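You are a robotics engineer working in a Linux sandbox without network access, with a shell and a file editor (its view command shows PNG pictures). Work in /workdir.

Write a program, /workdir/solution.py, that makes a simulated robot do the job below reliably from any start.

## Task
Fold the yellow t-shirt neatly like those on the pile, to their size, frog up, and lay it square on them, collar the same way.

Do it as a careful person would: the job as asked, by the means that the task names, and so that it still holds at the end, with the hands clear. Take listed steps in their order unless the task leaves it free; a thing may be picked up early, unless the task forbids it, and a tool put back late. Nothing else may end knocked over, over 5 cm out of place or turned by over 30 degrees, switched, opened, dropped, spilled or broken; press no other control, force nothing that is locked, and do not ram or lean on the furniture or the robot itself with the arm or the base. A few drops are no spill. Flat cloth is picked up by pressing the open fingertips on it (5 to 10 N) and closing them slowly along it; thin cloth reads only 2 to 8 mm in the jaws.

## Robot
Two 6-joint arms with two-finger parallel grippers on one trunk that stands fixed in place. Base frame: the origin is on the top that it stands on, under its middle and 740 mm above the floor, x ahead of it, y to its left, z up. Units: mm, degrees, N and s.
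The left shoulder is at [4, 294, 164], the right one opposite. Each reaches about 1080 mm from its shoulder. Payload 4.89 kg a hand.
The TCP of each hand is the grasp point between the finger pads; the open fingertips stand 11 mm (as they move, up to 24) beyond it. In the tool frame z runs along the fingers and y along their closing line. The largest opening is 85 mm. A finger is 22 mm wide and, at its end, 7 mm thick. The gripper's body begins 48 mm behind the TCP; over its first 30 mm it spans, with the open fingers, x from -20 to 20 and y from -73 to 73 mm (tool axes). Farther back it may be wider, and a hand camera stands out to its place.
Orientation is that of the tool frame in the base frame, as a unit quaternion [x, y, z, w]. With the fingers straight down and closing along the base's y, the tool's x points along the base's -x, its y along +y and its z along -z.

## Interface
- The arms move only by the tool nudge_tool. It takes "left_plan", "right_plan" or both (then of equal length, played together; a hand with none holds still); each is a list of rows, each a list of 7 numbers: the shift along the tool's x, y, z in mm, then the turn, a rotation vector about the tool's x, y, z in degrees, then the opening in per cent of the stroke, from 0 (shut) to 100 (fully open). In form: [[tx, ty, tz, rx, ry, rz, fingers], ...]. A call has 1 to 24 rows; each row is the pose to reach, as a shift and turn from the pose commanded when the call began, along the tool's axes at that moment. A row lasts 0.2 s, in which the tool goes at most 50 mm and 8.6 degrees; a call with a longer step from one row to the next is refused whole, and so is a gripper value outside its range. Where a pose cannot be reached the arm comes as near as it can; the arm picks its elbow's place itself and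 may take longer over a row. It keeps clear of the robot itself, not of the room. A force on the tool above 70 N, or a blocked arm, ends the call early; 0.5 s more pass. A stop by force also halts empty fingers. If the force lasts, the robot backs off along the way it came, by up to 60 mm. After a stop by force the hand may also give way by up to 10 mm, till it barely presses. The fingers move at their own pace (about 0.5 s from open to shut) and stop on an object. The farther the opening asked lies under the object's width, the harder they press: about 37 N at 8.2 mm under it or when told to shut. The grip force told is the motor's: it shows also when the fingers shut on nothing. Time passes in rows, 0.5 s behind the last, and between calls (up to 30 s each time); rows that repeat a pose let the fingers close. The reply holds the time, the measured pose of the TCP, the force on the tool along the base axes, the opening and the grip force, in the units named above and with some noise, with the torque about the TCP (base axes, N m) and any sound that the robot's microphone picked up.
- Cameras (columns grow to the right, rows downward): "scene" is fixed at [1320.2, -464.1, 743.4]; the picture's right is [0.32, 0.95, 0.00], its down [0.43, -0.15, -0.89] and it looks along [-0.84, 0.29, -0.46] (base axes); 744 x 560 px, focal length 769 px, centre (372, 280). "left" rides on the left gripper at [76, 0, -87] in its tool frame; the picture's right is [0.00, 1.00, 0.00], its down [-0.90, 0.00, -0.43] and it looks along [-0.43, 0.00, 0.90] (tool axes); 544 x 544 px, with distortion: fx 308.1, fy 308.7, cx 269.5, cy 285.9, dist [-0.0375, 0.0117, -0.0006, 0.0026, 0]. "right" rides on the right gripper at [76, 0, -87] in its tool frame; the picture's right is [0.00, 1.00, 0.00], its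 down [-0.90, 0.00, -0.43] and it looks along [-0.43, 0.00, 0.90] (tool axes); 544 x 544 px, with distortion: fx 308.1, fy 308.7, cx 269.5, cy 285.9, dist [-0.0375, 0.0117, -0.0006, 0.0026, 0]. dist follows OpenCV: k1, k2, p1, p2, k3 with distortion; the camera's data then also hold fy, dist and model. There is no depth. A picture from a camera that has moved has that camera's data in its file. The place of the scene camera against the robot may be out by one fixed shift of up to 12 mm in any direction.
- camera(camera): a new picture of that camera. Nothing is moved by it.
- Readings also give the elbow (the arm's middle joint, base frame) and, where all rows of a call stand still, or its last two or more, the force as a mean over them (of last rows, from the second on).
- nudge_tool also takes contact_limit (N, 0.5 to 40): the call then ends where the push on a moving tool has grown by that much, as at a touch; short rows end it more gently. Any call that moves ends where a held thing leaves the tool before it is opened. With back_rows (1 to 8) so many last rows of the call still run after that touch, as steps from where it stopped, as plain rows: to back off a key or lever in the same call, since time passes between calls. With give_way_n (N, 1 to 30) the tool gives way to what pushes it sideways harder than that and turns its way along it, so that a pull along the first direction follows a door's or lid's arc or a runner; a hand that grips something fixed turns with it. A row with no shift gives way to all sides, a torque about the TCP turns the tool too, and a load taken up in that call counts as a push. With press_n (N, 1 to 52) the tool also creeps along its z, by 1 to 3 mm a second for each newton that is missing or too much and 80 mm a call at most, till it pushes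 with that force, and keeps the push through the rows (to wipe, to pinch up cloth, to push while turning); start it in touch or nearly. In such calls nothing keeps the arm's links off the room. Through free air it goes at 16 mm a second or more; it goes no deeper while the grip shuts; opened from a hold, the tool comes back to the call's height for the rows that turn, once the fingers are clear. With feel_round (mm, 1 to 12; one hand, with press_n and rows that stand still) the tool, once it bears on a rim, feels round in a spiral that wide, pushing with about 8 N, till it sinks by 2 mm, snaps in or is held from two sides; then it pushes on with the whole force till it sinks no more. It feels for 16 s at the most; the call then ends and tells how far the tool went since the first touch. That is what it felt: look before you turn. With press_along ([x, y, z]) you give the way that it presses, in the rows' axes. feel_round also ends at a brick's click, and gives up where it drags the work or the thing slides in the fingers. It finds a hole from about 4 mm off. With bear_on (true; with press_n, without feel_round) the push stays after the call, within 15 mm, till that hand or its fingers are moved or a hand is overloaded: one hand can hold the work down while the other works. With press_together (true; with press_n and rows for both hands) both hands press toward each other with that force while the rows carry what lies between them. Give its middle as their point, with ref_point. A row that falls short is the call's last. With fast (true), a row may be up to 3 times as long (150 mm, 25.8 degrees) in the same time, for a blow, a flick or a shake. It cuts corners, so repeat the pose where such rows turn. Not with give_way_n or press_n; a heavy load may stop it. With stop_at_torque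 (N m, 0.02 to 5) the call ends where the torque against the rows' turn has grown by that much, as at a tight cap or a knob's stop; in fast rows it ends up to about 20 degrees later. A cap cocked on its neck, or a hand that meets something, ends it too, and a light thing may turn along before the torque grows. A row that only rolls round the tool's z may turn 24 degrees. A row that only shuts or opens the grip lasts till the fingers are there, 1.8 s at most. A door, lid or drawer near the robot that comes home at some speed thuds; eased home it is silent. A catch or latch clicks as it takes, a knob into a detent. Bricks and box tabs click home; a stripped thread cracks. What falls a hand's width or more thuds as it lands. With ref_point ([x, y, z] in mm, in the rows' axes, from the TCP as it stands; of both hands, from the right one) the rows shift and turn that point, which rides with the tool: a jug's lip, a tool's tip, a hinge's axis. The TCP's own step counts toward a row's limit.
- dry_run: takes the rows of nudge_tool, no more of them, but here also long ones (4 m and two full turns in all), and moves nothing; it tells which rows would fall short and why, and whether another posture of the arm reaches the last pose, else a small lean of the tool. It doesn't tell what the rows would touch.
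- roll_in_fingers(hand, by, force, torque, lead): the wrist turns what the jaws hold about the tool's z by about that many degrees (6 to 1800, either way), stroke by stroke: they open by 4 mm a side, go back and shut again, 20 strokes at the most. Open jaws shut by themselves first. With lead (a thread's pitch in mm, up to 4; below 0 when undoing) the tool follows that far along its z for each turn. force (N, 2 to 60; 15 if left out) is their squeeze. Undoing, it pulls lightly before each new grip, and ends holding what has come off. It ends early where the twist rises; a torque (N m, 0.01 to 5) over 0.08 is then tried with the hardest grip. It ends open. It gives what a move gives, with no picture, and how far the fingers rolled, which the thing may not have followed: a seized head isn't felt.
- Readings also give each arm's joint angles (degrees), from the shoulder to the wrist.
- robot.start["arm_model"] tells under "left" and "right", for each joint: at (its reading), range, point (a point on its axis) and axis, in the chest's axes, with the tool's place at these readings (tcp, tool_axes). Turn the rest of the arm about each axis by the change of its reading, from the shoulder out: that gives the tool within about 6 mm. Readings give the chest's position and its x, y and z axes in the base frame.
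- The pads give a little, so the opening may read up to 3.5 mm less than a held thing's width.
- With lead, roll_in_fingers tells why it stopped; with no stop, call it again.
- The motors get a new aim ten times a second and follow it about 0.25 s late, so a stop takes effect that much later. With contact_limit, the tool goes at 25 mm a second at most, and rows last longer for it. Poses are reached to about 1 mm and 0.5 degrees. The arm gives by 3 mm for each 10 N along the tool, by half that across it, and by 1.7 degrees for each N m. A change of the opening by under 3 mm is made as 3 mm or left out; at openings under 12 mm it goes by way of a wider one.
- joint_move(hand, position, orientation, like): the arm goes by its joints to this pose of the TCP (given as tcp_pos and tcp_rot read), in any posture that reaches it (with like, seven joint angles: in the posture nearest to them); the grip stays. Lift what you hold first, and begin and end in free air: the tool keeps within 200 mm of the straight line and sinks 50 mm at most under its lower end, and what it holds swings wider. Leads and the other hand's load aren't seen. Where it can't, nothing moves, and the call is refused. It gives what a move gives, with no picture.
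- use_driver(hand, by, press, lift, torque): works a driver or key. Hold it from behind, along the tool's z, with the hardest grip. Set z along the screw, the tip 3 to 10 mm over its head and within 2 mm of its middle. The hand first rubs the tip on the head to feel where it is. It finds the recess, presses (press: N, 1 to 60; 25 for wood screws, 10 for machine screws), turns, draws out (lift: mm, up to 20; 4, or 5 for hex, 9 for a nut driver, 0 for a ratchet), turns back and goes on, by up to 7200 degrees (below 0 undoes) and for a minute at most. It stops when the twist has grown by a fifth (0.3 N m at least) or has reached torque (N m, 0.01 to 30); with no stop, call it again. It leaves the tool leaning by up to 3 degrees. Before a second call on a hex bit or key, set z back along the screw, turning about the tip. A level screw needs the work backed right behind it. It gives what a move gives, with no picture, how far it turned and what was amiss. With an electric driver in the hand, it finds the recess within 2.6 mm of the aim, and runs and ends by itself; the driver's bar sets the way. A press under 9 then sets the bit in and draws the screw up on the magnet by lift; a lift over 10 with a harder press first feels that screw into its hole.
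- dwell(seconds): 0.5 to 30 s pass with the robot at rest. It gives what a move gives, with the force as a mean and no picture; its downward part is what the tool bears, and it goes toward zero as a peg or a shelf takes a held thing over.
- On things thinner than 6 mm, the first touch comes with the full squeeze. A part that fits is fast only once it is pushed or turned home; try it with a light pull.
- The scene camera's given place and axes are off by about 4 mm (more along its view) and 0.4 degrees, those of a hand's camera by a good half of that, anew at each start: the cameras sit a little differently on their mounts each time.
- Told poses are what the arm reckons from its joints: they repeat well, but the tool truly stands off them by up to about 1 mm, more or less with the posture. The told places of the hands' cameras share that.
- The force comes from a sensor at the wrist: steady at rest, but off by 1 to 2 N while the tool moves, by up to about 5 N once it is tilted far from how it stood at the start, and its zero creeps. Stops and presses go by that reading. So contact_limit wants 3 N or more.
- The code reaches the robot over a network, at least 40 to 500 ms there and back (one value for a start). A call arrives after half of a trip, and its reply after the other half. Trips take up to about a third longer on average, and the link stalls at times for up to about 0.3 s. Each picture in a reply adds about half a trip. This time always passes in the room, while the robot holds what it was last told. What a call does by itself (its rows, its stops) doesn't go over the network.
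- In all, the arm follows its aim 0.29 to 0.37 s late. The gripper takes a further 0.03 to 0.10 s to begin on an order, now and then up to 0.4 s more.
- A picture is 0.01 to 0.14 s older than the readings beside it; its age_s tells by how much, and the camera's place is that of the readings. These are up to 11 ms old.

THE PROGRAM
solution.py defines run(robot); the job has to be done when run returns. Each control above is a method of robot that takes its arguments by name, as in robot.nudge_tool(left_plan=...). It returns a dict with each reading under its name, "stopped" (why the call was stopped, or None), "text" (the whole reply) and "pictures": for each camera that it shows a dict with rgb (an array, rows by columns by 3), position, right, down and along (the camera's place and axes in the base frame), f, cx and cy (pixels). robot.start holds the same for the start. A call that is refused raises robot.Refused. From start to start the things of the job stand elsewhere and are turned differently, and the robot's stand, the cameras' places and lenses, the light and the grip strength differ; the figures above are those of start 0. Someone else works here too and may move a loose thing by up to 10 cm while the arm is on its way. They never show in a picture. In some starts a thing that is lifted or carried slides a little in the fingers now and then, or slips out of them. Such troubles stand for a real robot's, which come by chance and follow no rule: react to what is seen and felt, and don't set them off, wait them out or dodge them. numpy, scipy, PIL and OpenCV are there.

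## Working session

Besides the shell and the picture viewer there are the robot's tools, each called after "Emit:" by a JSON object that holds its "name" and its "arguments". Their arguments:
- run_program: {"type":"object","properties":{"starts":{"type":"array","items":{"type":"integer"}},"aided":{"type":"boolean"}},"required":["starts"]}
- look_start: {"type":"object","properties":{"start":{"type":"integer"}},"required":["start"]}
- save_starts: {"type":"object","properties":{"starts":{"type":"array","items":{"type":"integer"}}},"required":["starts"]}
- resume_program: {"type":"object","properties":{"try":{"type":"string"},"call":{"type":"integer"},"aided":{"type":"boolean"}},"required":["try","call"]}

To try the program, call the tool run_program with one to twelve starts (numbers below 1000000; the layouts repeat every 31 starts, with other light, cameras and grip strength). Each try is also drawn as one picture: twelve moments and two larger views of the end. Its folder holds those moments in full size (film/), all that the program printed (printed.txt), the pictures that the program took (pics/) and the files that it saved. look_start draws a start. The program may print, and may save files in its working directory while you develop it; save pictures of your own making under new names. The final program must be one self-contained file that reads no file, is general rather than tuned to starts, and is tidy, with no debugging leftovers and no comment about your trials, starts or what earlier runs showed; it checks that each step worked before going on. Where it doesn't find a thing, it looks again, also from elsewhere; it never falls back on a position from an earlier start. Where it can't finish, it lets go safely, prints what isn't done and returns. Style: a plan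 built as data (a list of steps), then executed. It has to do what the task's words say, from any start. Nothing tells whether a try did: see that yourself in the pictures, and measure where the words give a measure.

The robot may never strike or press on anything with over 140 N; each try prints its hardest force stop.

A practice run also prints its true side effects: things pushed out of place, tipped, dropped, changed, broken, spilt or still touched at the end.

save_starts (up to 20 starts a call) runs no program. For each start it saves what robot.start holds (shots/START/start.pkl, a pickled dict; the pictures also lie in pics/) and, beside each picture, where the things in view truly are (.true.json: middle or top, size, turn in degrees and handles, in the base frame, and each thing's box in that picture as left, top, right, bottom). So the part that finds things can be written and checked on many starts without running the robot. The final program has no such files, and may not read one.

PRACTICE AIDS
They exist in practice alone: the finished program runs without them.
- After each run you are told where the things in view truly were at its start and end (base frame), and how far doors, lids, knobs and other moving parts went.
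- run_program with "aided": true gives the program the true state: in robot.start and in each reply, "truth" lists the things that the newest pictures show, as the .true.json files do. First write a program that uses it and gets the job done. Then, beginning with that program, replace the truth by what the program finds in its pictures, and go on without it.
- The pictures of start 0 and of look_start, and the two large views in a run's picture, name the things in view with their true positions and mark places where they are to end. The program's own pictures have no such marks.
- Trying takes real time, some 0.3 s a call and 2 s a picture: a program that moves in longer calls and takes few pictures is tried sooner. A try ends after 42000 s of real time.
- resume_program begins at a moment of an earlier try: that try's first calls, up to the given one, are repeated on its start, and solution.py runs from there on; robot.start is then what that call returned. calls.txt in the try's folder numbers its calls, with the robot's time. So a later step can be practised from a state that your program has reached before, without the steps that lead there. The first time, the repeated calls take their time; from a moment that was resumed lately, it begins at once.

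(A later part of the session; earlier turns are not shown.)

```bash
cd /workdir; cat dev/job.py
```

```text
# ---------------------------------------------------------------- the job

def note(*text):
    pass


PACKET_LENGTH = 231.0  # a shirt that measures this on the table comes to the pile's length when it is turned over
STATION = 60.0         # the laid shirt is measured and drawn this far ahead of its middle and behind it
DRAG_LAG = 6.0         # a fingertip slides this far before the shirt follows it
IDLE = {hand: Way(np.array([400.0, 420 * SIDE[hand], 260.0]), 0.0, STROKE, slack=30) for hand in HANDS}


def eye_over(xy, height, tilt=12.0):
    """The hand's pose that puts its camera over a place."""
    return Way(at(xy, height) - tool_axes(0.0, (tilt, 0.0))[0] @ [76, 0, -87 - TIP], 0.0, STROKE, (tilt, 0.0), slack=15)


class Job:
    def __init__(self, robot):
        self.arms = Arms(robot)
        self.pile = self.view = self.shirt = self.body = self.top_view = self.travel = None
        self.edge = 550.0
        self.side = 1.0
        self.moves = []
        self.misses = self.weak_pinches = self.strokes = 0
        self.off_middle = self.lead = 0.0
        self.laid = False

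    # ---- looking

    @property
    def near(self):
        """The hand on the free side of the table."""
        return HANDS[int(self.side > 0)]

    @property
    def far(self):
        """The hand on the pile's side."""
        return HANDS[int(self.side < 0)]

    def parking(self):
        x, y = self.pile.middle
        return {self.near: eye_over((440, -150 * self.side), 665),
                self.far: eye_over((np.clip(x + 20, 290, 440), self.side * np.clip(abs(y), 270, 320)), 520)}

    def survey(self):
        for x, y in ((400, 240), (300, 260), (470, 180)):
            self.arms.travel({hand: [eye_over((x, y * SIDE[hand]), 560)] for hand in HANDS})
            pictures = [self.arms.picture(hand) for hand in HANDS]
            piles = [pile for pile in map(find_pile, pictures) if pile]
            if piles:
                self.pile = piles[0]
                self.side = np.sign(self.pile.middle[1])
                views = [TopView(picture, 4.0) for picture in pictures]
                self.edge = min(view.far_edge() for view in views)
                if not any(view.shows_floor_beyond(self.edge) for view in views):
                    self.arms.space.front = self.edge + 85
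                self.arms.space.side[self.near] += 70
                note("pile", self.pile, "edge", self.edge, self.arms.space)
                return

    def knows_pile(self):
        return self.pile is not None

    def off_pile(self, view):
        """The largest piece of cloth beside the pile."""
        corners = self.pile.corners(10)
        shape = np.concatenate([view.shifted(corners, z) for z in (0, PILE_HEIGHT + 25 * self.laid)])
        beside = view.cloth & ~paint(cv2.convexHull(shape.astype(np.float32))[:, 0])
        return next(iter(pieces(ndimage.binary_opening(beside, iterations=2), 4000)), None)

    def look(self):
        if self.pile is None:
            return
        poses = self.parking()
        self.arms.travel({hand: [pose] for hand, pose in poses.items()})
        picture = self.arms.picture(self.far)
        if self.laid:
            self.top_view = TopView(picture, PILE_HEIGHT + 16)
            if self.laid_print():
                self.follow_pile()
        else:
            self.pile = find_pile(picture) or self.pile
        self.view = TopView(self.arms.picture(self.near), 4.0)
        for elsewhere in ((250, 0), (500, -250 * self.side), None):
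            self.shirt = self.off_pile(self.view)
            if not elsewhere or (self.laid if self.shirt is None else self.view.shows_all_of(self.shirt)):
                break
            x, y = elsewhere if self.shirt is None else GRID[grow(self.shirt, 5) & ~self.view.seen].mean(0)
            eye = np.clip(x + 60, 280, 620), -self.side * np.clip(-self.side * y, 0, 300)
            self.arms.travel({self.near: [eye_over(eye, 480)], self.far: [poses[self.far]]})
            self.view.add(TopView(self.arms.picture(self.near), 4.0))
        if self.shirt is None and not self.laid:
            raise Setback("the shirt is not in sight")

    def beside_pile(self):
        return self.shirt is not None and area(self.shirt) > 15000

    def face_up(self):
        return area(self.view.frog & self.shirt) > 150

    def rim(self):
        """The shirt's outline, along and across its body."""
        return self.body.local(outline(self.shirt)).T

    # ---- room on the table

    def place_for(self, half, angle, spread, x_wanted):
        """The pose near this heading in which a shape lies best on the free table.

        The shape is given by half its outline: along, across, and how far each point must stay from the table's far edge."""
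        along, aside, margin = np.r_[half, np.multiply(half, [1, -1, 1])].T
        options = []
        middles = np.stack(np.meshgrid(np.arange(250, 500, 5), -self.side * np.arange(0, 320, 10)), -1).reshape(-1, 1, 2)
        for turn in np.arange(-spread, spread + 1, 5):
            points = middles + Box(np.zeros(2), angle + turn, 0, 0).point(along, aside)
            x, y = points[..., 0], np.abs(points[..., 1])
            over = [33 - self.pile.distance(points), 2 * (x + margin - self.edge), (x + margin + 16 - self.edge) / 3,
                    (y - 420) / 2, (200 - np.hypot(x - 60, y - 420)) / 2, (150 - np.hypot(x, y)) / 2]
            cost = sum(np.maximum(part, 0).max(1) ** 2 for part in over) + 0.5 * turn ** 2
            cost += 0.01 * middles[:, 0, 1] ** 2 + 0.03 * (middles[:, 0, 0] - x_wanted) ** 2
            options.append((cost.min(), middles[cost.argmin(), 0].astype(float), angle + turn))
        _, middle, angle = min(options, key=lambda option: option[0])
        note("place", middle, angle)
        return middle, direction(angle)

    def folding_heading(self):
        """The collar's heading for folding: away from that of the pile, since the shirt is turned over onto it."""
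        return 0.0 if abs(wrap(self.pile.angle)) > 90 else 180.0

    def places(self, axis, fingers=(0.0, 0.0), turn_over=False):
        """Places for the spread shirt that the hands can turn it to from this axis, those nearest to the folding heading first.

        The fingers need room, too, where they let it go. Yields the shirt's middle, the direction of its collar and the hands' turn."""
        shape = np.c_[np.r_[SHIRT - [SHIRT_LENGTH / 2, 0], [fingers]], [20, 20, 20, -60, -60, 10, -8, -60]]
        collars = [(self.folding_heading(), 25), (90 * self.side, 15), (-90 * self.side, 15), (self.folding_heading() + 180, 25)]
        for collar, spread in collars[:3 + turn_over]:
            middle, toward = self.place_for(shape, collar, spread, 410)
            turn = wrap(heading(toward) - heading(axis) + 180 * turn_over)
            if abs(turn) < 135:
                yield middle, toward, turn

    # ---- carrying

    def easiest(self, choices, hands=HANDS):
        """The first of these sets of grips that the arms can take with ease, or else the best: its strain, hands and paths."""
        best = np.inf, (), {}
        for grips in choices:
            room, order, paths = assign(grips, IDLE, hands, self.arms.space)
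            if room > -22:
                strain = round(max(-3 - room, 0) + max(pinch_lean(paths, self.arms.space) - PINCH_LEAN, 0))
                note("choice strain", strain)
                best = min(best, (strain, order, paths), key=lambda option: option[0])
                if strain == 0:
                    break
        return best

    def reach_for(self, choices, hands=HANDS):
        """Goes to the easiest of these sets of grips; returns its hands and the routes from there."""
        _, hands, paths = self.easiest(choices, hands)
        if not hands:
            raise Setback("the arms cannot reach a carry")
        note("take", {h: (paths[h][1].tip[:2], round(paths[h][1].yaw)) for h in hands})
        self.arms.travel({hand: path[:2] for hand, path in paths.items()})
        return hands, {hand: path[2:] for hand, path in paths.items()}

    def check_hold(self, hands):
        if not all(self.arms.holds(hand) for hand in hands):
            raise Setback("a pinch came up empty")

    def take(self, choices, hands=HANDS, force=PRESS):
        """Reaches for a set of grips and pinches the cloth there; returns the routes."""
        hands, routes = self.reach_for(choices, hands)
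        self.arms.pinch(hands, force)
        self.check_hold(hands)
        return routes

    def let_go(self):
        """Brings what the hands may hold down over the free table, opens them and raises them."""
        ways = {hand: self.arms.here(hand) for hand in HANDS}
        carrying = [hand for hand, way in ways.items() if way.opening < 10 and way.tip[2] > 90]
        shift = np.zeros(3)
        if carrying:
            x, y, _ = np.mean([ways[hand].tip for hand in carrying], 0)
            shift[:2] = np.clip(x, 350, self.edge - 150) - x, -self.side * np.clip(-self.side * y, 0, 280) - y
        plans = []
        for share in ([1, 1, 0], [1, 0, 0], [0, 0, 0]):
            paths = {}
            for hand, way in ways.items():
                over = way = replace(way, slack=45 * (way.tip[2] > 90))
                if hand in carrying:
                    over = replace(way, tip=way.tip + shift * share)
                    way = replace(over, tip=at(over.tip, 90))
                opened = replace(way, opening=max(way.opening, 50))
                paths[hand] = [over, way, opened, replace(opened, tip=at(way.tip, max(way.tip[2], 150)), lean=(0.0, 0.0), slack=45)]
            plans.append(self.arms.plan(paths))
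        self.arms.send(max(plans, key=lambda plan: min(plan[1], -5))[0])

    # ---- spreading

    def on_table(self, margin=4.0):
        """The part of the shirt that the fingers can be pressed on."""
        return self.shirt & (GRID[..., 0] < self.edge - margin)

    def grips_at(self, tips):
        return [Grip(*tip_grip(self.on_table(), tip)) for tip in tips]

    def single_grips(self):
        """Where one hand may pick the shirt up, the best places first: by its tips, or else by its top."""
        if self.laid and not self.beside_pile():
            return [Grip(self.pile.middle + [ahead, -aside * self.side], 45.0 * self.side, top=PILE_HEIGHT + 25)
                    for ahead, aside in ((0, 40), (40, 20), (-30, 30), (0, 0))]
        mask = self.on_table()
        rim, points = outline(mask), GRID[mask]
        if self.laid:
            far = self.pile.distance(rim)
        elif self.moves in (["one"], ["off"]):
            far = -rim @ self.travel
        else:
            far = np.linalg.norm(rim - points.mean(0), axis=1)
        grips = [Grip(*tip_grip(mask, tip), top=10) for tip in spaced(rim[np.argsort(-far)], 70, 5)]
        return grips + [Grip(points[depth_map(mask)[mask].argmax()], 90.0, top=20)]

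    def lay_by_one(self, grips):
        """Hangs the shirt from one pinch and lays it out long; after a miss another grip comes first."""
        middle, travel = self.place_for([[-270, 70, 20], [-170, 135, 20], [0, 110, 20], [200, 0, 30]], -90 * self.side, 30, 400)
        first, hands = self.misses % len(grips), HANDS if self.laid or self.misses else [self.near]
        self.misses += 1

        def laid_out(grip):
            turn = np.clip(wrap(heading(travel) - grip.closing + 90, 180), -45, 45)
            return [replace(grip, route=laying(grip.spot, middle + 200 * travel, travel, 460, turn, -10, 300 if self.laid else 110))]

        self.arms.move(self.take(map(laid_out, grips[first:] + grips[:first]), hands))
        self.misses, self.laid, self.travel = 0, False, travel

    def lay_by_two(self, tips, choices, length, widest=0.0):
        """Hangs the shirt between two of its tips, draws it taut and lays it down; a choice is (end, travel, turn)."""
        grips = self.grips_at(tips)
        routes = self.take(together(grips, laying((grips[0].spot + grips[1].spot) / 2, end, travel, length, turn, 40))
                           for end, travel, turn in choices)
        self.travel = unit((routes["left"][-1].tip - routes["left"][3].tip)[:2])
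        line = routes["left"][3].tip - routes["right"][3].tip
        span, outward = np.linalg.norm(line), unit(line)
        if widest > span + 12:
            taut = {hand: replace(route[3], tip=route[3].tip + SIDE[hand] * outward * (widest - span) / 2)
                    for hand, route in routes.items()}
            self.arms.move({hand: route[:4] + [taut[hand]] for hand, route in routes.items()}, upto=4)
            self.check_hold(HANDS)
            stretch = self.arms.plan({hand: [replace(way, lean=self.arms.pose[hand].lean, slack=9, speed=5)]
                                      for hand, way in taut.items()})
            if stretch[1] > LEAST_ROOM:
                self.arms.play(stretch, contact_limit=3.5)
            gained = np.linalg.norm(self.arms.pose["left"].tip - self.arms.pose["right"].tip) - 4 - span
            note("span", span, "gained", gained)
            routes = {hand: [replace(way, tip=way.tip + SIDE[hand] * outward * gained / 2) for way in route[4:]]
                      for hand, route in routes.items()}
        self.arms.move(routes)

    def lay_by_ends(self, tips):
        """Lays the shirt out by the two ends of its length, which opens it."""
        middle, travel = self.place_for([[165, 220, 40], [60, 200, 30], [0, 145, 30], [-80, 145, 30], [-165, 145, 30]], 0.0, 20, 430)
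        turn = wrap(heading(across(travel)) - heading(tips[0] - tips[1]), 180)
        turns = [turn, wrap(turn + 180)][:1 + (abs(turn) > 50)]
        self.lay_by_two(tips, [(middle + 165 * travel, travel, turn) for turn in turns], 335, 430)

    def lay_by_top(self, tips, hem, length, widest=0.0):
        """Lays the shirt face down by two upper tips that lie so far above its hem, which lets the hem fall straight."""
        axis = across(unit(tips[0] - tips[1]))
        fingers = length - 165, max(widest, np.linalg.norm(tips[0] - tips[1])) / 2 + 10
        places = self.places(axis * np.sign(axis @ (tips[0] - hem)), fingers, self.face_up())
        self.lay_by_two(tips, ((middle + (length - 200) * toward, toward, turn) for middle, toward, turn in places), length + 30, widest)

    def lay_by_sleeves(self, tips):
        self.lay_by_top(tips[:2], tips[2], 305, 430)

    def upper_tips(self, body, cuffs):
        """On each side of a body its shoulder, or else its cuff where that is asked for and shows."""
        rim = outline(self.on_table())
        along, aside = body.local(rim).T
        return [rim[np.where(cuffs & (out > body.width / 2 + 22) & (along > -10),
                             900 + out - 0.4 * along, along + 0.55 * out - 400 * (out < 110)).argmax()] for out in (-aside, aside)]

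    def lay_by_shoulders(self, body):
        tips = self.upper_tips(body, cuffs=False)
        self.lay_by_top(tips, body.middle, body.local(np.mean(tips, 0))[0] + body.length / 2 - 14)
< truncated lines 289-316 >
...s=True) + [body.point(-body.length / 2)]
                    return "shoulders", self.lay_by_shoulders, body
                hem = self.corners_toward(body.angle + 180)
            if hem and not (twice and last in ("hem", "turn")):
                near_enough = abs(wrap(heading(hem[1] - hem[0]) + 90 - self.folding_heading())) < 135
                return "hem" if near_enough else "turn", self.lay_by_hem, hem
            if last == "ends" or last == "sleeves" and not twice:
                return "sleeves", self.lay_by_sleeves, sleeve_tips(self.on_table(), self.travel)
            if last not in ("sleeves", "dropped") and np.linalg.norm(ends[0] - ends[1]) > 320:
                return "ends", self.lay_by_ends, ends
        return "one", self.lay_by_one, self.single_grips()

    def spread(self):
        name, move, hold = self.next_move()
        note("MOVE", name)
        self.moves = [] if name in ("one", "off") else self.moves
        self.moves.append("dropped")
        move(hold)
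        self.moves[-1] = name

    def lies_flat(self):
        if self.laid or self.moves[-1] not in ("hem", "turn") or self.face_up():
            return False
        body, off = find_body(self.shirt)
        if body is None or abs(wrap(body.angle - self.folding_heading())) > 45:
            return False
        self.body = aimed_at_collar(body, self.shirt)
        if self.body is None:
            note("no collar")
            return False
        aside = self.rim()[1]
        farthest = body.point(np.array([-1, -1, 1, 1]) * (body.length / 2 - 18), np.array([140, -140, 70, -70]))[:, 0].max()
        note("flat?", body, "off %.1f" % off, "sleeves", aside.min(), aside.max())
        full_size = body.length > 421 and body.width > 297 and np.ptp(self.sides(-195, -150)) > 287
        return full_size and off < 12 and min(aside.max(), -aside.min()) > 175 and farthest < self.edge + 10

    # ---- folding

    def edge_fold(self, outside, inward, crease, loss, rest, brushed=120.0, **pinch):
        """The grip that takes an edge, met on the way in from outside, turns it over a crease and brushes it down."""
        grip, held = edge_grip(self.shirt, outside, inward, **pinch)
        depth = max((crease - held) @ inward, 12.0)
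        end = held + inward * (2 * depth - loss)
        brush = sweeping(end - inward * min(depth - loss - 8, brushed), end + inward * 42, 1.3 * rest + 6)
        return replace(grip, route=folding(grip, end, rest) + brush)

    def overhang(self, sign):
        """How far the shirt stands out beyond the line of this side's fold, from the hem to the shoulder."""
        along, aside = self.rim()
        stations = np.arange(along.min() + 20, along.max() - 35, 20)
        return np.array([np.max(sign * aside[np.abs(along - a) < 11], initial=0) for a in stations]) - FOLDED_WIDTH / 2

    def in_place(self):
        """Whether the body still lies at full length near where it was spread."""
        along, aside = self.rim()
        ends = along[np.abs(aside) < 70]
        return len(ends) > 0 and -22 < np.ptp(ends) - SHIRT_LENGTH < 34 and abs(ends.min() + ends.max()) / 2 < 35

    def side_grips(self, sign, eased=(0.0, 0.0)):
        """The grips that fold a side in near the hem and those that do so at the sleeve, where it still stands out."""
        body, half = self.body, FOLDED_WIDTH / 2
        inward = -sign * across(direction(body.angle))
        along, aside = self.rim()
        out = sign * aside - half
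        lower, upper = [], []
        if out[along < -130].max() > 25:
            hem = along[(out > 0) & (out < 50)].min()
            lower = [self.edge_fold(body.point(hem + up, sign * 200), inward, body.point(0.0, sign * (half - 11 + eased[0])), 0.0, 6.0)
                     for up in (30, 50, 70) if out[np.abs(along - hem - up) < 8].max() > 25]
        if out[along > 20].max() > 25:
            cuff = np.where(along > 20, out + 0.4 * along, 0).argmax()
            sleeve = min(along[cuff], body.length / 2 - (105 if out[cuff] > 114 else 122))
            upper = [self.edge_fold(body.point(sleeve, sign * 280), inward, body.point(0.0, sign * (half - 2 + eased[1])), 0.0,
                                    6.0 + 6 * (sign < 0), least=6.0)]
        return lower, upper

    def fold_in(self, lower, upper):
        """Folds a side in with both hands, or else part by part."""
        self.moves = []
        self.arms.move(self.take([*itertools.product(lower, upper), *zip(upper + lower)]))

    def fold_first_side(self):
        """Folds in the side by the pile, and draws the shirt that way if its other side lies too near the robot."""
        lower, upper = self.side_grips(1)
        free_corner = self.side_grips(-1)[0][:1]
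        if lower and upper and free_corner and self.easiest([free_corner])[0] > 8:
            note("PULL")
            shift = 50 * across(direction(self.body.angle))
            lower, upper = ([drawing(grip, shift) for grip in grips] for grips in (lower, upper))
        self.fold_in(lower, upper)

    def fold_second_side(self):
        """Folds in the free side, making up for part of what the first side lies too far in or out."""
        first = np.clip(self.overhang(1), -16, 16)
        self.fold_in(*self.side_grips(-1, (-0.6 * first[:6].mean(), -0.6 * first[-8:].mean())))

    def side_is_in(self, sign):
        overhang = self.overhang(sign)
        note("profile", sign, overhang.round())
        return self.in_place() and overhang.max() < 28 and overhang.min() > -30

    def first_side_folded(self):
        """Whether the side by the pile is in; follows the shirt if it has moved sideways."""
        moved = self.sides(-190, -120)[1] + self.body.width / 2
        note("moved", moved)
        if abs(moved) > 15:
            body = replace(self.body, middle=self.body.point(0.0, moved))
            self.body = aimed_at_collar(body, self.shirt) or body
        return self.side_is_in(1)

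    def both_sides_folded(self):
        return self.side_is_in(1) and self.side_is_in(-1)

    def sides(self, first, last):
        """Where the shirt's two sides run, across the body, between two places along it."""
        along, aside = self.rim()
        within = (along > first) & (along < last)
        return np.median(aside[within & (aside > 30)]), np.median(aside[within & (aside < -30)])

    def fold_half(self):
        """Folds the hem up, aiming its middle at the middle between the shoulders."""
        body, along = self.body, self.rim()[0]
        sides = self.sides(along.min() + 15, along.min() + 55)
        astray = np.mean(self.sides(along.max() - 130, along.max() - 55)) - np.mean(sides)
        inward = direction(body.angle + np.clip(np.degrees(astray / 350), -4, 4))
        crease = body.point(along.max() - FOLDED_LENGTH - 16)
        note("hem sides", sides, astray)
        self.arms.move(self.take(
            [self.edge_fold(body.point(along.min() - 20, side - sign * inset), inward, crease, 20.0, 16.0, 55.0,
                            least=least, top=8.0) for side, sign in zip(sides, (1, -1))]
            for least, inset in ((6.0, 20), (6.0, 28), (12.0, 14), (18.0, 20), (28.0, 20), (28.0, 30))))

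    def packet_ends(self):
        """Where the fold and the collar of the halved shirt lie along the body."""
        along = self.rim()[0]
        return np.median(along[along < along.min() + 18]), along.max()

    def halved(self):
        """Whether the shirt lies folded in half with its hem flat; follows it if it has turned on the table."""
        packet = least_box(self.shirt, self.body.angle)
        if packet.length < 280 and abs(packet.angle - self.body.angle) > 4:
            self.body = replace(self.body, middle=packet.point((packet.length - self.body.length) / 2), angle=packet.angle)
        fold, neck = self.packet_ends()
        widths = FOLDED_WIDTH + self.overhang(1) + self.overhang(-1)
        rough = roughness(self.view, self.body, (neck - 150, neck - 95), (-72, 72))
        note("halved", fold, neck, widths.round(), "%.3f" % rough, packet, self.body)
        return 222 < neck - fold < 262 and widths.max() < 210 and np.median(widths) > 166 and rough < 0.04

    # ---- onto the pile

    def lay_on_pile(self):
        body, inward = self.body, -direction(self.body.angle)
        fold, neck = self.packet_ends()
        middle = self.off_middle = np.mean(self.sides(fold + 25, neck - 45))
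        self.lead = (neck - fold - PACKET_LENGTH) / 2
        opening = min(np.clip(2 * (neck - fold) - body.length + 14, 56, 74) + 9 * self.weak_pinches, 82)
        grips, held = zip(*(edge_grip(self.on_table(-2), body.point(neck + 20, middle + sign * 66), inward, 6.0, 6.0, opening, 6.0)
                            for sign in (1, -1)))
        pinched = body.local(np.mean(held, 0))[0] + opening / 4
        length, flap = pinched - fold - 12, neck - pinched - 8
        note("packet", fold, neck, middle, length, opening)
        routes = self.take((together(grips, turning_over((grips[0].spot + grips[1].spot) / 2, inward, length, flap - short,
                                                         self.pile.point((fold - neck) / 2 + ahead), direction(self.pile.angle)))
                            for ahead, short in ((0, 0), (0, 18), (16, 18), (0, 36), (0, 54), (27, 18), (-9, 54))), force=10.0)
        if min(map(self.arms.width, HANDS)) < 5.5 - self.weak_pinches:
            self.weak_pinches += 1
            raise Setback("a pinch missed some of the layers")
        self.laid, self.weak_pinches, self.strokes = True, 0, 0
        self.arms.move(routes)

    def stack(self):
        """The pile with what lies on it."""
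        return min(pieces(self.top_view.cloth, 20000), key=lambda piece: np.linalg.norm(GRID[piece].mean(0) - self.pile.middle))

    def follow_pile(self):
        """Takes the pile to have slid along under the shirt if bare table shows where it stood."""
        stack = self.stack()
        marks = self.pile.point(np.array([80, 80, -100, -100, -80, -80]), np.array([87, -87, 70, -70, 87, -87]))
        bare = -sample(depth_map(stack), self.top_view.shifted(marks, PILE_HEIGHT - 8)).min()
        note("bare", bare)
        if bare > 6:
            box = least_box(stack, self.pile.angle)
            self.pile = replace(self.pile, middle=box.middle, angle=box.angle)

    def laid_print(self):
        """The folded shirt that the frog on top of the pile belongs to."""
        return find_laid(self.top_view, self.pile)

    def curled(self):
        """Whether the collar end stands up or lies turned back."""
        scores = [roughness(self.top_view, self.laid_print(), (27, 80), aside) for aside in ((-72, 0), (0, 72))]
        note("rough %.3f %.3f" % tuple(scores))
        return max(scores) > 0.08

    def drooping(self):
        """Whether the collar hangs over the pile's edge or is tucked under."""
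        along, aside = self.laid_print().local(outline(self.stack())).T
        return along[np.abs(aside) < 75].max() < 94

    def wrinkled(self):
        """Whether a wrinkle takes up part of the frog."""
        return area(frogs_on(self.top_view, self.pile)[0]) < 0.93 * FROG_AREA

    def sticks_out(self):
        """Whether a corner of the cloth stands out from one of the sides."""
        along, aside = self.pile.local(outline(self.stack())).T
        sides = [sign * aside[(np.abs(along) < 85) & (sign * aside > 40)] for sign in (1, -1)]
        return any(side.max() - np.median(side) > 14 for side in sides)

    def offsets(self):
        """How far the laid shirt lies ahead of its place, and to the left of it at its collar end and at its fold.

        A longer shirt's frog must lead that of the pile. Sideways, this is the mean of what the frog and the outline tell."""
        laid = self.laid_print()
        along, aside = self.pile.local(outline(self.stack())).T
        offsets = [self.pile.local(laid.middle)[0] - self.lead]
        for station in (STATION, -STATION):
            near = aside[np.abs(along - station) < 20]
            offsets.append((self.pile.local(laid.point(station, -self.off_middle))[1] + near.max() + near.min()) / 2)
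        note("offsets", np.round(offsets))
        return offsets

    def on_pile(self, margin=70.0):
        """Whether the shirt lies frog up on the pile, collar the same way, with all of it within a margin of the edges."""
        laid = self.laid and not self.beside_pile() and self.laid_print()
        if not laid:
            return False
        shift, turn = self.pile.local(laid.middle), wrap(laid.angle - self.pile.angle)
        beyond = self.pile.distance(outline(self.stack())).max()
        note("on pile", shift, turn, beyond, area(frogs_on(self.top_view, self.pile)[0]))
        return max(np.abs(shift).max(), beyond) < margin and abs(turn) < 4 + 0.3 * margin

    def lies_neat(self):
        """Whether the shirt lies smooth and square on the pile; the more strokes it has had, the less exactly it need lie."""
        play = min(10 + 2 * self.strokes, 16)
        return (self.on_pile(20.0) and not (self.curled() or self.drooping() or self.wrinkled() or self.sticks_out())
                and np.abs(self.offsets()).max() < play)

    def worth_stroking(self):
        """Whether what is amiss on the pile is something that strokes can mend."""
        return self.on_pile(55.0) and (self.curled() or np.abs(self.offsets()).max() > 7)

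    def stroke(self, lines, height):
        """Strokes from place to place on the pile, with both hands at once where they have room."""
        strokes = [stroking(self.pile.point(*start), self.pile.point(*end), PILE_HEIGHT + height, self.pile.angle) for start, end in lines]
        note("stroke", np.round(lines).tolist(), height)
        at_once = assign(strokes, IDLE, HANDS, self.arms.space)[0] > 5
        for group in [strokes] if at_once else [[stroke] for stroke in strokes]:
            self.arms.move(self.reach_for([group])[1])

    def drag(self, ahead, front, back):
        """Draws the shirt back from these offsets with two fingertips, at the end that has to lead."""
        at_collar = abs(front) - 2 * ahead > abs(back)
        station, left = (STATION, front) if at_collar else (-STATION, back)
        lines = []
        for aside in (55.0, -55.0):
            place = np.array([station - 5, aside])
            offset = np.array([ahead - aside * (front - back) / (2 * STATION), left])
            lines.append((place + offset, place - DRAG_LAG * unit(offset) * (np.linalg.norm(offset) > 6)))
        self.stroke(lines, 11 if at_collar else 14)

    def smooth(self):
        """Strokes the collar end flat if it is curled, or else draws the shirt square onto the pile."""
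        ahead, front, back = self.offsets()
        self.strokes += 1
        if self.curled():
            self.stroke([((ahead + 55, front + aside), (ahead + 122, front + aside)) for aside in (60, -60)],
                        12 if self.strokes == 1 else 9)
        else:
            self.drag(ahead, front, back)
```

View /workdir/view/a.png

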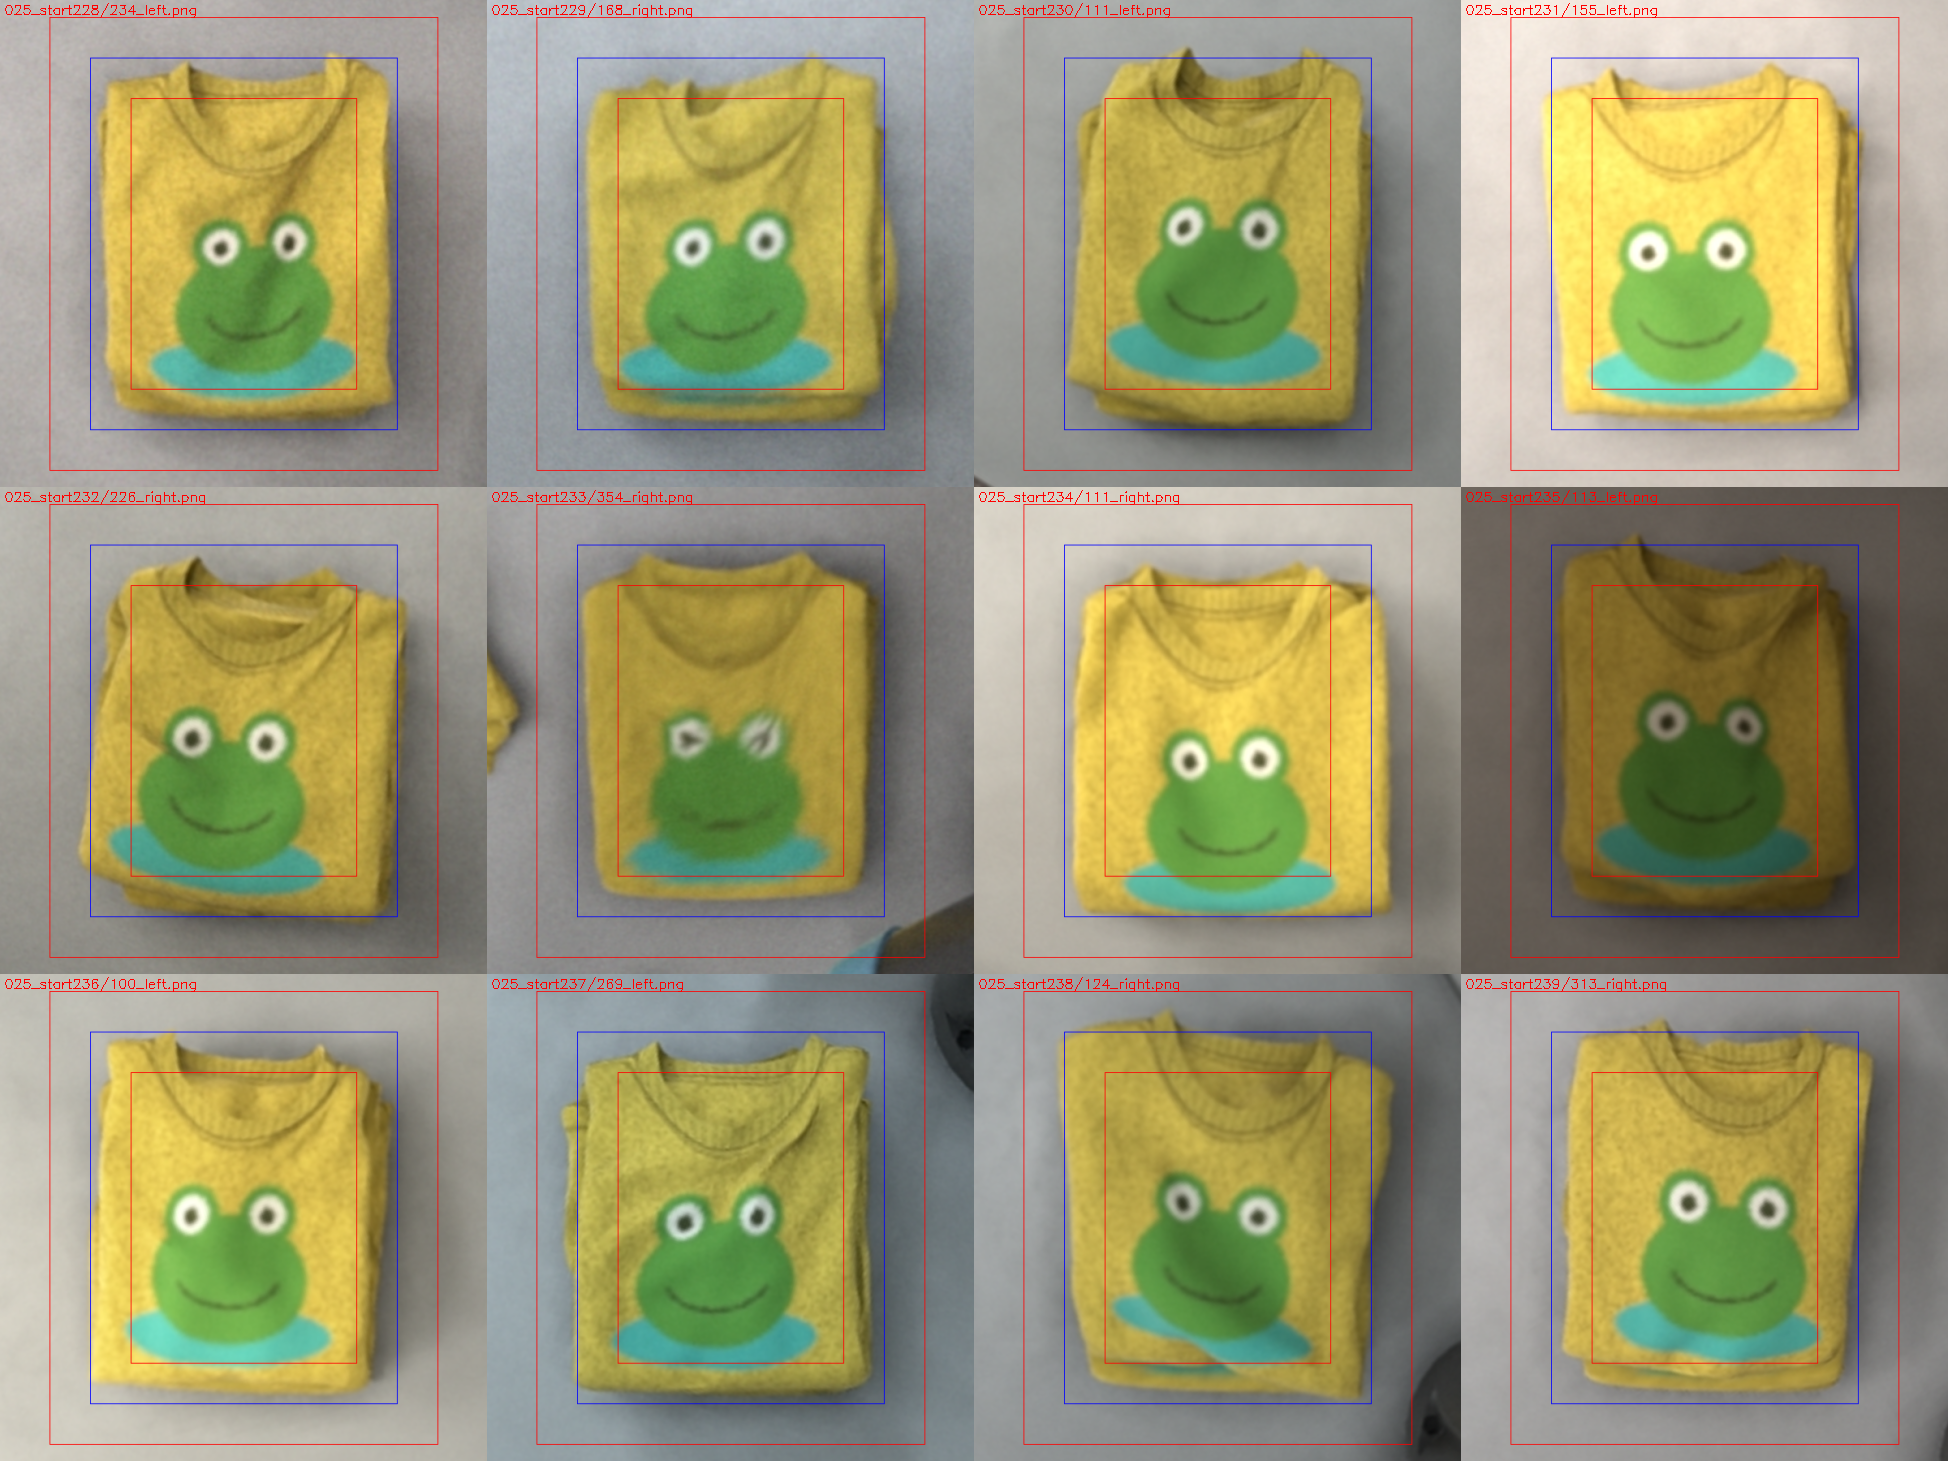

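```bash
cd /workdir; sed -n 286,320p dev/job.py; cat dev/handle.py; cat dev/smoke.py; cat dev/seq.py
```

```text
    def lay_by_shoulders(self, body):
        tips = self.upper_tips(body, cuffs=False)
        self.lay_by_top(tips, body.middle, body.local(np.mean(tips, 0))[0] + body.length / 2 - 14)

    def lay_by_hem(self, hem):
        """Lays the shirt out by its hem, which lets the shoulders and sleeves fall straight."""
        places = self.places(across(unit(hem[1] - hem[0])))
        self.lay_by_two(hem, ((middle - 216 * toward, -toward, turn) for middle, toward, turn in places), 425, 255)

    def corners_toward(self, angle):
        """The shirt's two outermost corners on one side, with the cloth to the left of their line."""
        rim = outline(self.on_table())
        return [rim[(rim @ direction(angle + turn)).argmax()] for turn in (-45, 45)]

    def next_move(self):
        """The move that brings the shirt, as it lies now, nearest to lying flat, and what to take it by."""
        if self.laid:
            return "off", self.lay_by_one, self.single_grips()
        if 0 < len(self.moves) < 9 and self.moves != ["off"] and self.moves[-2:] != ["dropped"] * 2:
            last, twice = self.moves[-1], self.moves[-2:] == self.moves[-1:] * 2
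            body, off = find_body(self.shirt)
            hem = find_hem(self.view, self.shirt) if last != "one" else None
            ends = farthest_pair(self.on_table())
            note("body", body, "off %.0f" % off, "hem", hem, "ends", ends, "face up", self.face_up())
            if last == "shoulders" or last == "sleeves" and not (hem or twice):
                trailing = self.corners_toward(heading(-self.travel))
                hem = trailing if 240 < np.linalg.norm(trailing[0] - trailing[1]) < 330 else hem
            if last != "shoulders" and body and body.length > 370 and off < 20:
                if last in ("hem", "turn") and (twice or self.face_up() or body.width < 297):
                    if body.width < 292 or "shoulders" in self.moves[-3:]:
                        return "sleeves", self.lay_by_sleeves, self.upper_tips(body, cuffs=True) + [body.point(-body.length / 2)]
                    return "shoulders", self.lay_by_shoulders, body
                hem = self.corners_toward(body.angle + 180)
            if hem and not (twice and last in ("hem", "turn")):
                near_enough = abs(wrap(heading(hem[1] - hem[0]) + 90 - self.folding_heading())) < 135


# ---------------------------------------------------------------- handling cloth

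PRESS = 7.0
PINCH_LEAN = 20.0         # a hand that leans farther gathers the cloth badly
UNROLL_LEAN = 34.0        # a hand that leans farther over the pile drags the shirt along
RELEASE_LEAN = 58.0       # the hand leans this far to lay a turned-over edge down flat


@dataclass
class Grip:
    """One hand's part in a carry: where it pinches, the heading of its closing line, and where it goes from there.

    The yaws of the route count from the yaw of the pinch."""
    spot: np.ndarray
    closing: float
    route: list = ()
    top: float = 7.0
    opening: float = OPENING
    lean: tuple = (0.0, 0.0)

    def path(self, yaw):
        """Two waypoints down to the cloth, then the route."""
        down = [Way(at(self.spot, self.top + rise), yaw, self.opening, self.lean, 45.0, self.opening > 0) for rise in (60, 0)]
        return down + [replace(way, yaw=way.yaw + yaw) for way in self.route]


def edge_grip(mask, outside, inward, least=4.5, tilt=5.0, opening=OPENING, top=5.0):
    """A grip across the edge that is met on the way in from outside, and the place of the cloth under its inner finger."""
    outer = first_footing(mask, outside, inward, least)
    inner = outer + inward * (opening + FINGER)
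    return Grip((outer + inner) / 2, heading(inward), (), top, opening, -tilt * inward), inner


def assign(grips, idle, hands, space):
    """Picks the hands and yaws that suit these grips best; returns the arms' room, those hands and the paths of both."""
    options = []
    for order in itertools.permutations(hands, len(grips)):
        for yaws in itertools.product(*([wrap(grip.closing - 90), wrap(grip.closing + 90)] for grip in grips)):
            paths = {hand: grip.path(yaw) for hand, grip, yaw in zip(order, grips, yaws)}
            count = len(paths[order[0]])
            paths = {hand: paths.get(hand, [idle[hand]] * count) for hand in HANDS}
            poses, cost = choose_leans(refine(paths)[0], space)
            options.append((cost + 0.5 * max(np.abs(yaws)), poses, order, paths))
    _, poses, order, paths = min(options, key=lambda option: option[0])
    return room_along(poses, space).min(), order, paths


def pinch_lean(paths, space):
    """How far the hands must lean to get down to the cloth."""
    poses = choose_leans(refine({hand: path[:2] for hand, path in paths.items()})[0], space)[0]
    return max(path[1].level * np.linalg.norm(poses[hand][-1, 5:] - path[1].lean) for hand, path in paths.items())


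def span_between(grips):
    """The length of cloth that is left between two pinches."""
    line = grips[0].spot - grips[1].spot
    return np.linalg.norm(line) - sum(grip.opening / 4 * abs(direction(grip.closing) @ unit(line)) for grip in grips)


def together(grips, route):
    """Two grips that keep the cloth between them taut while their middle follows a route."""
    angle, span = heading(grips[0].spot - grips[1].spot), span_between(grips)
    return [replace(grip, route=[replace(way, tip=way.tip + at(direction(angle + way.yaw), 0) * sign * span / 2) for way in route])
            for grip, sign in zip(grips, (1, -1))]


def hoisting(start, end, height, turn, clear):
    """The route that lifts cloth straight up to a clear height and hangs it up, turned, over another place."""
    return [Way(at(start, clear), 0.0, 0.0)] + [
        Way(at(start + share * (end - start), clear + (height - clear) * min(1.6 * share, 1)), share * turn, 0.0)
        for share in (0.3, 0.65, 1.0)]


def releasing(end, rest, travel, turn, lean):
    """The route that puts a pinch down at this height, opens it and draws the fingers out along the way it travelled."""
    away = end + travel * (10 + 0.75 * lean)
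    return [Way(at(end, rest), turn, 0.0, travel * lean), Way(at(end, rest), turn, 26.0, travel * lean),
            Way(at(away, rest + 20), turn, 26.0, travel * lean), Way(at(away, rest + 75), turn, 26.0, travel * lean * 0.6)]


def laying(start, end, travel, length, turn, drag, clear=110.0):
    """The route that hangs cloth of this length up, lays it down so that it trails behind a place, and lets go."""
    first = end - travel * (length + drag)
    return hoisting(start, first, length + 25, turn, clear) + [
        Way(at(first + travel * 45, length - 20), turn, 0.0),
        Way(at(end - travel * 55, 40), turn, 0.0)] + releasing(end, 5.0, travel, turn, 0.0)


def folding(grip, end, rest):
    """The route that folds a pinched spot over to a place and lets it go at this height."""
    radius, inward = np.linalg.norm(end - grip.spot) / 2, unit(end - grip.spot)
    route = [Way(at(grip.spot + inward * radius * far, radius * high + rest * far / 2 + 4), 0.0, 0.0,
                 inward * RELEASE_LEAN * part + np.multiply(grip.lean, 1 - part))
             for far, high, part in ((0.3, 0.7, 0.25), (1.0, 0.85, 0.6), (1.7, 0.5, 0.9))]
    return route + releasing(end, rest, inward, 0.0, RELEASE_LEAN)


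def drawing(grip, shift):
    """A folding grip that first draws the whole shirt along by a shift; the lift itself takes up part of that."""
    lifted = Way(at(grip.spot + shift - 20 * unit(shift), 60), 0.0, 0.0, grip.lean, speed=20)
    return replace(grip, route=[lifted] + [replace(way, tip=way.tip + at(shift, 0)) for way in grip.route[1:]])


def sweeping(start, end, height):
    """The route that brushes down what stands up between two places, with the fingers trailing."""
    lean = 0.6 * RELEASE_LEAN * unit(end - start)
    return [Way(at(place, height + rise), 0.0, 26.0, lean, speed=speed)
            for place, rise, speed in ((start, 50, ROW_MM), (start, 0, ROW_MM), (end, 0, 30), (end, 65, ROW_MM))]


def turning_over(start, inward, length, flap, foot, travel):
    """The route that hangs a folded shirt up by its open end, stands its fold on the pile and lays it down from there.

    The opened fingers then go on low, and the trailing one unrolls the flap that they held."""
    turn = wrap(heading(travel) - heading(inward))
    lifted, hung = start + inward * length * 0.8, length + PILE_HEIGHT
    route = [Way(at(start + inward * 15, 45), 0.0, 0.0, speed=25),
             Way(at(start + inward * 55, length * 0.75), 0.0, 0.0, speed=30),
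             Way(at(lifted, hung + 35), 0.0, 0.0, speed=30),
             Way(at((lifted + foot) / 2, hung + 45), turn / 2, 0.0, speed=32),
             Way(at(foot - travel * 10, hung + 35), turn, 0.0, speed=22),
             Way(at(foot, hung + 2), turn, 0.0, speed=15)]
    down = [(0.35 * length, 0.8 * length + 4, 0, 25), (0.75 * length, 0.42 * length + 9, 0, 25), (length, 15, 0, 20),
            (length + 10, 15, 34, 20), (length + flap + 40, 12, 34, 17), (length + flap + 44, 80, 34, 30)]
    return route + [Way(at(foot + travel * far, PILE_HEIGHT + high), turn, opening, slack=UNROLL_LEAN if high < 20 else MOST_LEAN,
                        speed=speed) for far, high, opening, speed in down]


def stroking(start, end, height, closing):
    """The grip that strokes from one place to another with the shut fingers."""
    return Grip(start, closing, [Way(at(end, height), 0.0, 0.0, speed=12), Way(at(end, height + 70), 0.0, 0.0, speed=25)], height, 0.0)
import sys; sys.path.insert(0,'/workdir/dev')
from fake import *
np.set_printoptions(precision=1,suppress=True,linewidth=250)
os.chdir('/tmp'); 
if os.path.exists('log.txt'): os.remove('log.txt')
run=sys.argv[1]; files=sys.argv[2:] or ["core.py","vision.py","handle.py","job.py","plan.py","devwrap.py","main.py"]
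S=src(*files)
seq=[g for g in sorted(glob.glob(f'/workdir/runs/{run}/pics/*.png')) if not os.path.basename(g).startswith('000')]
seq+=seq[-2:]*30
f=Fake(int(run.split('start')[1])%31)
def camera(camera):
    g=seq.pop(0); print('PIC',camera,g); assert camera in g
    return {'pictures':{camera:load(g)}}
f.camera=camera
S.Arms.width=lambda s,h:max(6.,float(s.reading[h+'_gripper_width']))
t=time.process_time(); S.run(f); print('cpu',time.process_time()-t)
# seq.py cols runs[:from[:to]]... : ortho views of the shirt camera at every look, with the move that followed
import sys,re; sys.path.insert(0,'/workdir/dev')
from ld import *
import numpy as np, cv2
def looks(d):
    out=[]
    for g in sorted(glob.glob(d+'/pics/*.png')):
        if 'scene' in g or '/000_' in g: continue
        c=json.load(open(g[:-4]+'.json'))
        if c['position'][2]>580: out.append(g)
    return out
def marks(d):
    m={}; n=0
    for l in open(d+'/log.txt'):
        r=re.match(r'#(\d+) pic',l)
        if r: n=int(r[1]); m[n]=dict(t='',g=[])
        elif not n: continue
        elif l.startswith('MOVE'): m[n]['t']+=' '+l[5:].strip()
        elif l.startswith('STEP') and 'spread' not in l: m[n]['t']+=' '+l[5:].strip().replace('fold ','').replace('in the ','')[:14]
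        elif l.startswith('face up True'): m[n]['t']+=' FLIP'
        elif l.startswith('setback'): m[n]['t']+=' !'
        elif l.startswith('take'): m[n]['g']+=[(float(a),float(b),float(c)) for a,b,c in re.findall(r'array\(\[ *(-?[\d.]+) *, *(-?[\d.]+) *\]\), (-?\d+)',l)]
    ks=sorted(m); P=allpics(d); out={}
    for i,(k,g) in enumerate(zip(ks,P)): out[g]=m[k]
    L=looks(d); last=None
    for g in P:
        if g in L: last=g
        elif last and g in out: out[last]=dict(t=out[last]['t']+out[g]['t'],g=out[last]['g']+out[g]['g'])
    return out
def allpics(d): return [g for g in sorted(glob.glob(d+'/pics/*.png')) if '/000_' not in g]
if __name__=='__main__':
    cols=int(sys.argv[1]); ims=[];lab=[]
    for d in sys.argv[2:]:
        d,*r=d.split(':'); L=looks(d); M=marks(d)
        if r: L=L[int(r[0]):int(r[1]) if len(r)>1 else None]
        for g in L:
            c=load(g); y0=-460 if c['position'][1]<0 else -300
            im=ortho(c,x0=70,x1=690,y0=y0,y1=y0+760,s=2)[:,:,::-1].copy(); k=M.get(g,dict(t='',g=[]))
            for x,y,yaw in k['g']:
                h=19.5*np.array([-np.sin(np.radians(yaw)),np.cos(np.radians(yaw))]); P=lambda q:(int((q[1]-y0)/2),int((q[0]-70)/2))
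                cv2.line(im,P([x,y]-h),P([x,y]+h),(255,0,0),2)
            ims.append(im); lab.append(d.split('start')[1]+'/'+os.path.basename(g)[:3]+k['t'])
        while len(ims)%cols: ims.append(np.zeros_like(ims[0])); lab.append('')
    montage(ims,'/workdir/view/a.png',cols,min(380,1960//cols),lab)
```

```bash
cd /workdir; cat dev/devwrap.py dev/fake.py; for s in 233 239; do (sed "s#os.chdir('/tmp')#os.makedirs('/tmp/rp$s',exist_ok=True); os.chdir('/tmp/rp$s')#" dev/smoke.py > /tmp/smoke$s.py; timeout 550 python3 /tmp/smoke$s.py 025_start$s core.py vision.py handle.py job.py plan.py devwrap.py main_plain.py > /tmp/rp$s.out 2>&1; tail -3 /tmp/rp$s.out) & done; wait
```

```text
import time, json
np.set_printoptions(precision=1, suppress=True, linewidth=200)
def note(*a):
    with open('log.txt','a') as f: print(*a,file=f)
class Logged:
    def __init__(s,robot): s.r=robot; s.start=robot.start; s.Refused=robot.Refused; s.n=0; s.t=robot.start.get('t',0)
    def nudge_tool(s,**kw):
        t0=time.time(); s.n+=1
        try: o=s.r.nudge_tool(**kw)
        except s.Refused as e: note(f'#{s.n} REFUSED',e,time.time()-t0); raise
        hs=[h for h in HANDS if h+'_plan' in kw]
        note(f"#{s.n} t={o['t']:.1f} (+{o['t']-s.t:.1f}) real={time.time()-t0:.0f} rows={len(kw[hs[0]+'_plan'])}",{k:v for k,v in kw.items() if not k.endswith('plan')} or '',o['stopped'] or '',*re.findall('.*out of reach.*',o['text']))
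        s.t=o['t']
        for h in hs:
            ax=Rotation.from_quat(o[h+'_tcp_rot']).as_matrix(); y,l=yaw_and_lean(ax)
            note(f"      {h} tip {np.array(o[h+'_tcp_pos'])+TIP*ax[:,2]} yaw {y:.0f} lean {l} F {o[h+'_force']} w {o[h+'_gripper_width']} gf {o[h+'_finger_force']}")
        return o
    def dwell(s,**kw):
        s.n+=1; note(f'#{s.n} dwell'); return s.r.dwell(**kw)
    def camera(s,**kw):
        s.n+=1; o=s.r.camera(**kw)
        tr=[x for x in o.get('truth',[]) or [] if x['name']=='yellow t-shirt']
        note(f"#{s.n} pic {kw['camera']}",json.dumps({k:v for k,v in tr[0].items() if k in('own_corners','lies_open','neck','top_z','centre','corners')}|{'pile':[x['centre'][:2]+[x['yaw']] for x in o['truth'] if x['name'].startswith('folded')]}) if tr else '')
        return o
import sys; sys.path.insert(0,'/workdir/dev')
from ld import *
import numpy as np, cv2
from scipy.spatial.transform import Rotation as Rot
class Refused(Exception): pass
class Fake:
    Refused=Refused
    def __init__(s,n):
        s.start=pickle.load(open(f'/workdir/shots/{n}/start.pkl','rb')); s.o=dict(s.start); s.o['t']=0.; s.o['stopped']=None; s.o['text']=''; s.trace=[]
    def nudge_tool(s,**kw):
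        o=dict(s.o)
        for h in ('left','right'):
            if h+'_plan' not in kw: continue
            P=np.array(kw[h+'_plan']); assert 1<=len(P)<=24
            Q=np.r_[np.zeros((1,6)),P[:,:6]]
            d=np.linalg.norm(np.diff(Q[:,:3],axis=0),axis=1); R=Rot.from_rotvec(Q[:,3:],degrees=True); a=np.degrees((R[:-1].inv()*R[1:]).magnitude())
            if d.max()>50 or a.max()>8.6: raise Refused(f'step {d.max():.1f} {a.max():.1f}')
            R0=Rot.from_quat(o[h+'_tcp_rot'])
            o[h+'_tcp_pos']=list(np.array(o[h+'_tcp_pos'])+R0.apply(P[-1,:3])); o[h+'_tcp_rot']=list((R0*R[-1]).as_quat())
            o[h+'_gripper_width']=max(3.,P[-1,6]*.85); n=len(P)
        o['t']+=0.2*n+0.7; s.o=o; return o
    def dwell(s,seconds): return s.o
    def camera(s,camera): return {'pictures':{camera:None}}
def layouts():
    L={}
    known={26:(333,172,202.5),20:(270,254,197),2:(314,-332,-17),17:(274,-218,12),30:(278,-316,21),0:(307,285,214),1:(163,-189,1),21:(286,-324,-31),22:(323,-313,-31),24:(254,-268,8),6:(284,313,202)}
    for n in range(31):
        T=[t for g in glob.glob(f'/workdir/shots/{n}/pics/*.true.json') for t in json.load(open(g))['things']]
        p=[t for t in T if t['name'].startswith('folded')]; sh=[t for t in T if t['name']=='yellow t-shirt']
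        p=(*p[0]['centre'][:2],p[0]['yaw']+90) if p else known.get(n)
        B=n in (1,2,12,15,16,17,21,22,24,29,30)
        edge=700 if B or n in(27,28) else 545 if n in(7,20,26) else 600 if n==5 else 643
        L[n]=(p,sh[0] if sh else None,edge)
    return L
if __name__=='__main__':
    for n,(p,s,e) in layouts().items(): print(n,p,s and s['centre'],e)
    g=seq.pop(0); print('PIC',camera,g); assert camera in g
                                                ^^^^^^^^^^^
AssertionError
PIC left /workdir/runs/025_start233/pics/355_left.png
Not done: spread the shirt face down; fold in the first side; fold in the second side; fold the hem up to the shoulders; turn the shirt over onto the pile; smooth and square it on the pile.
cpu 107.830539554
```

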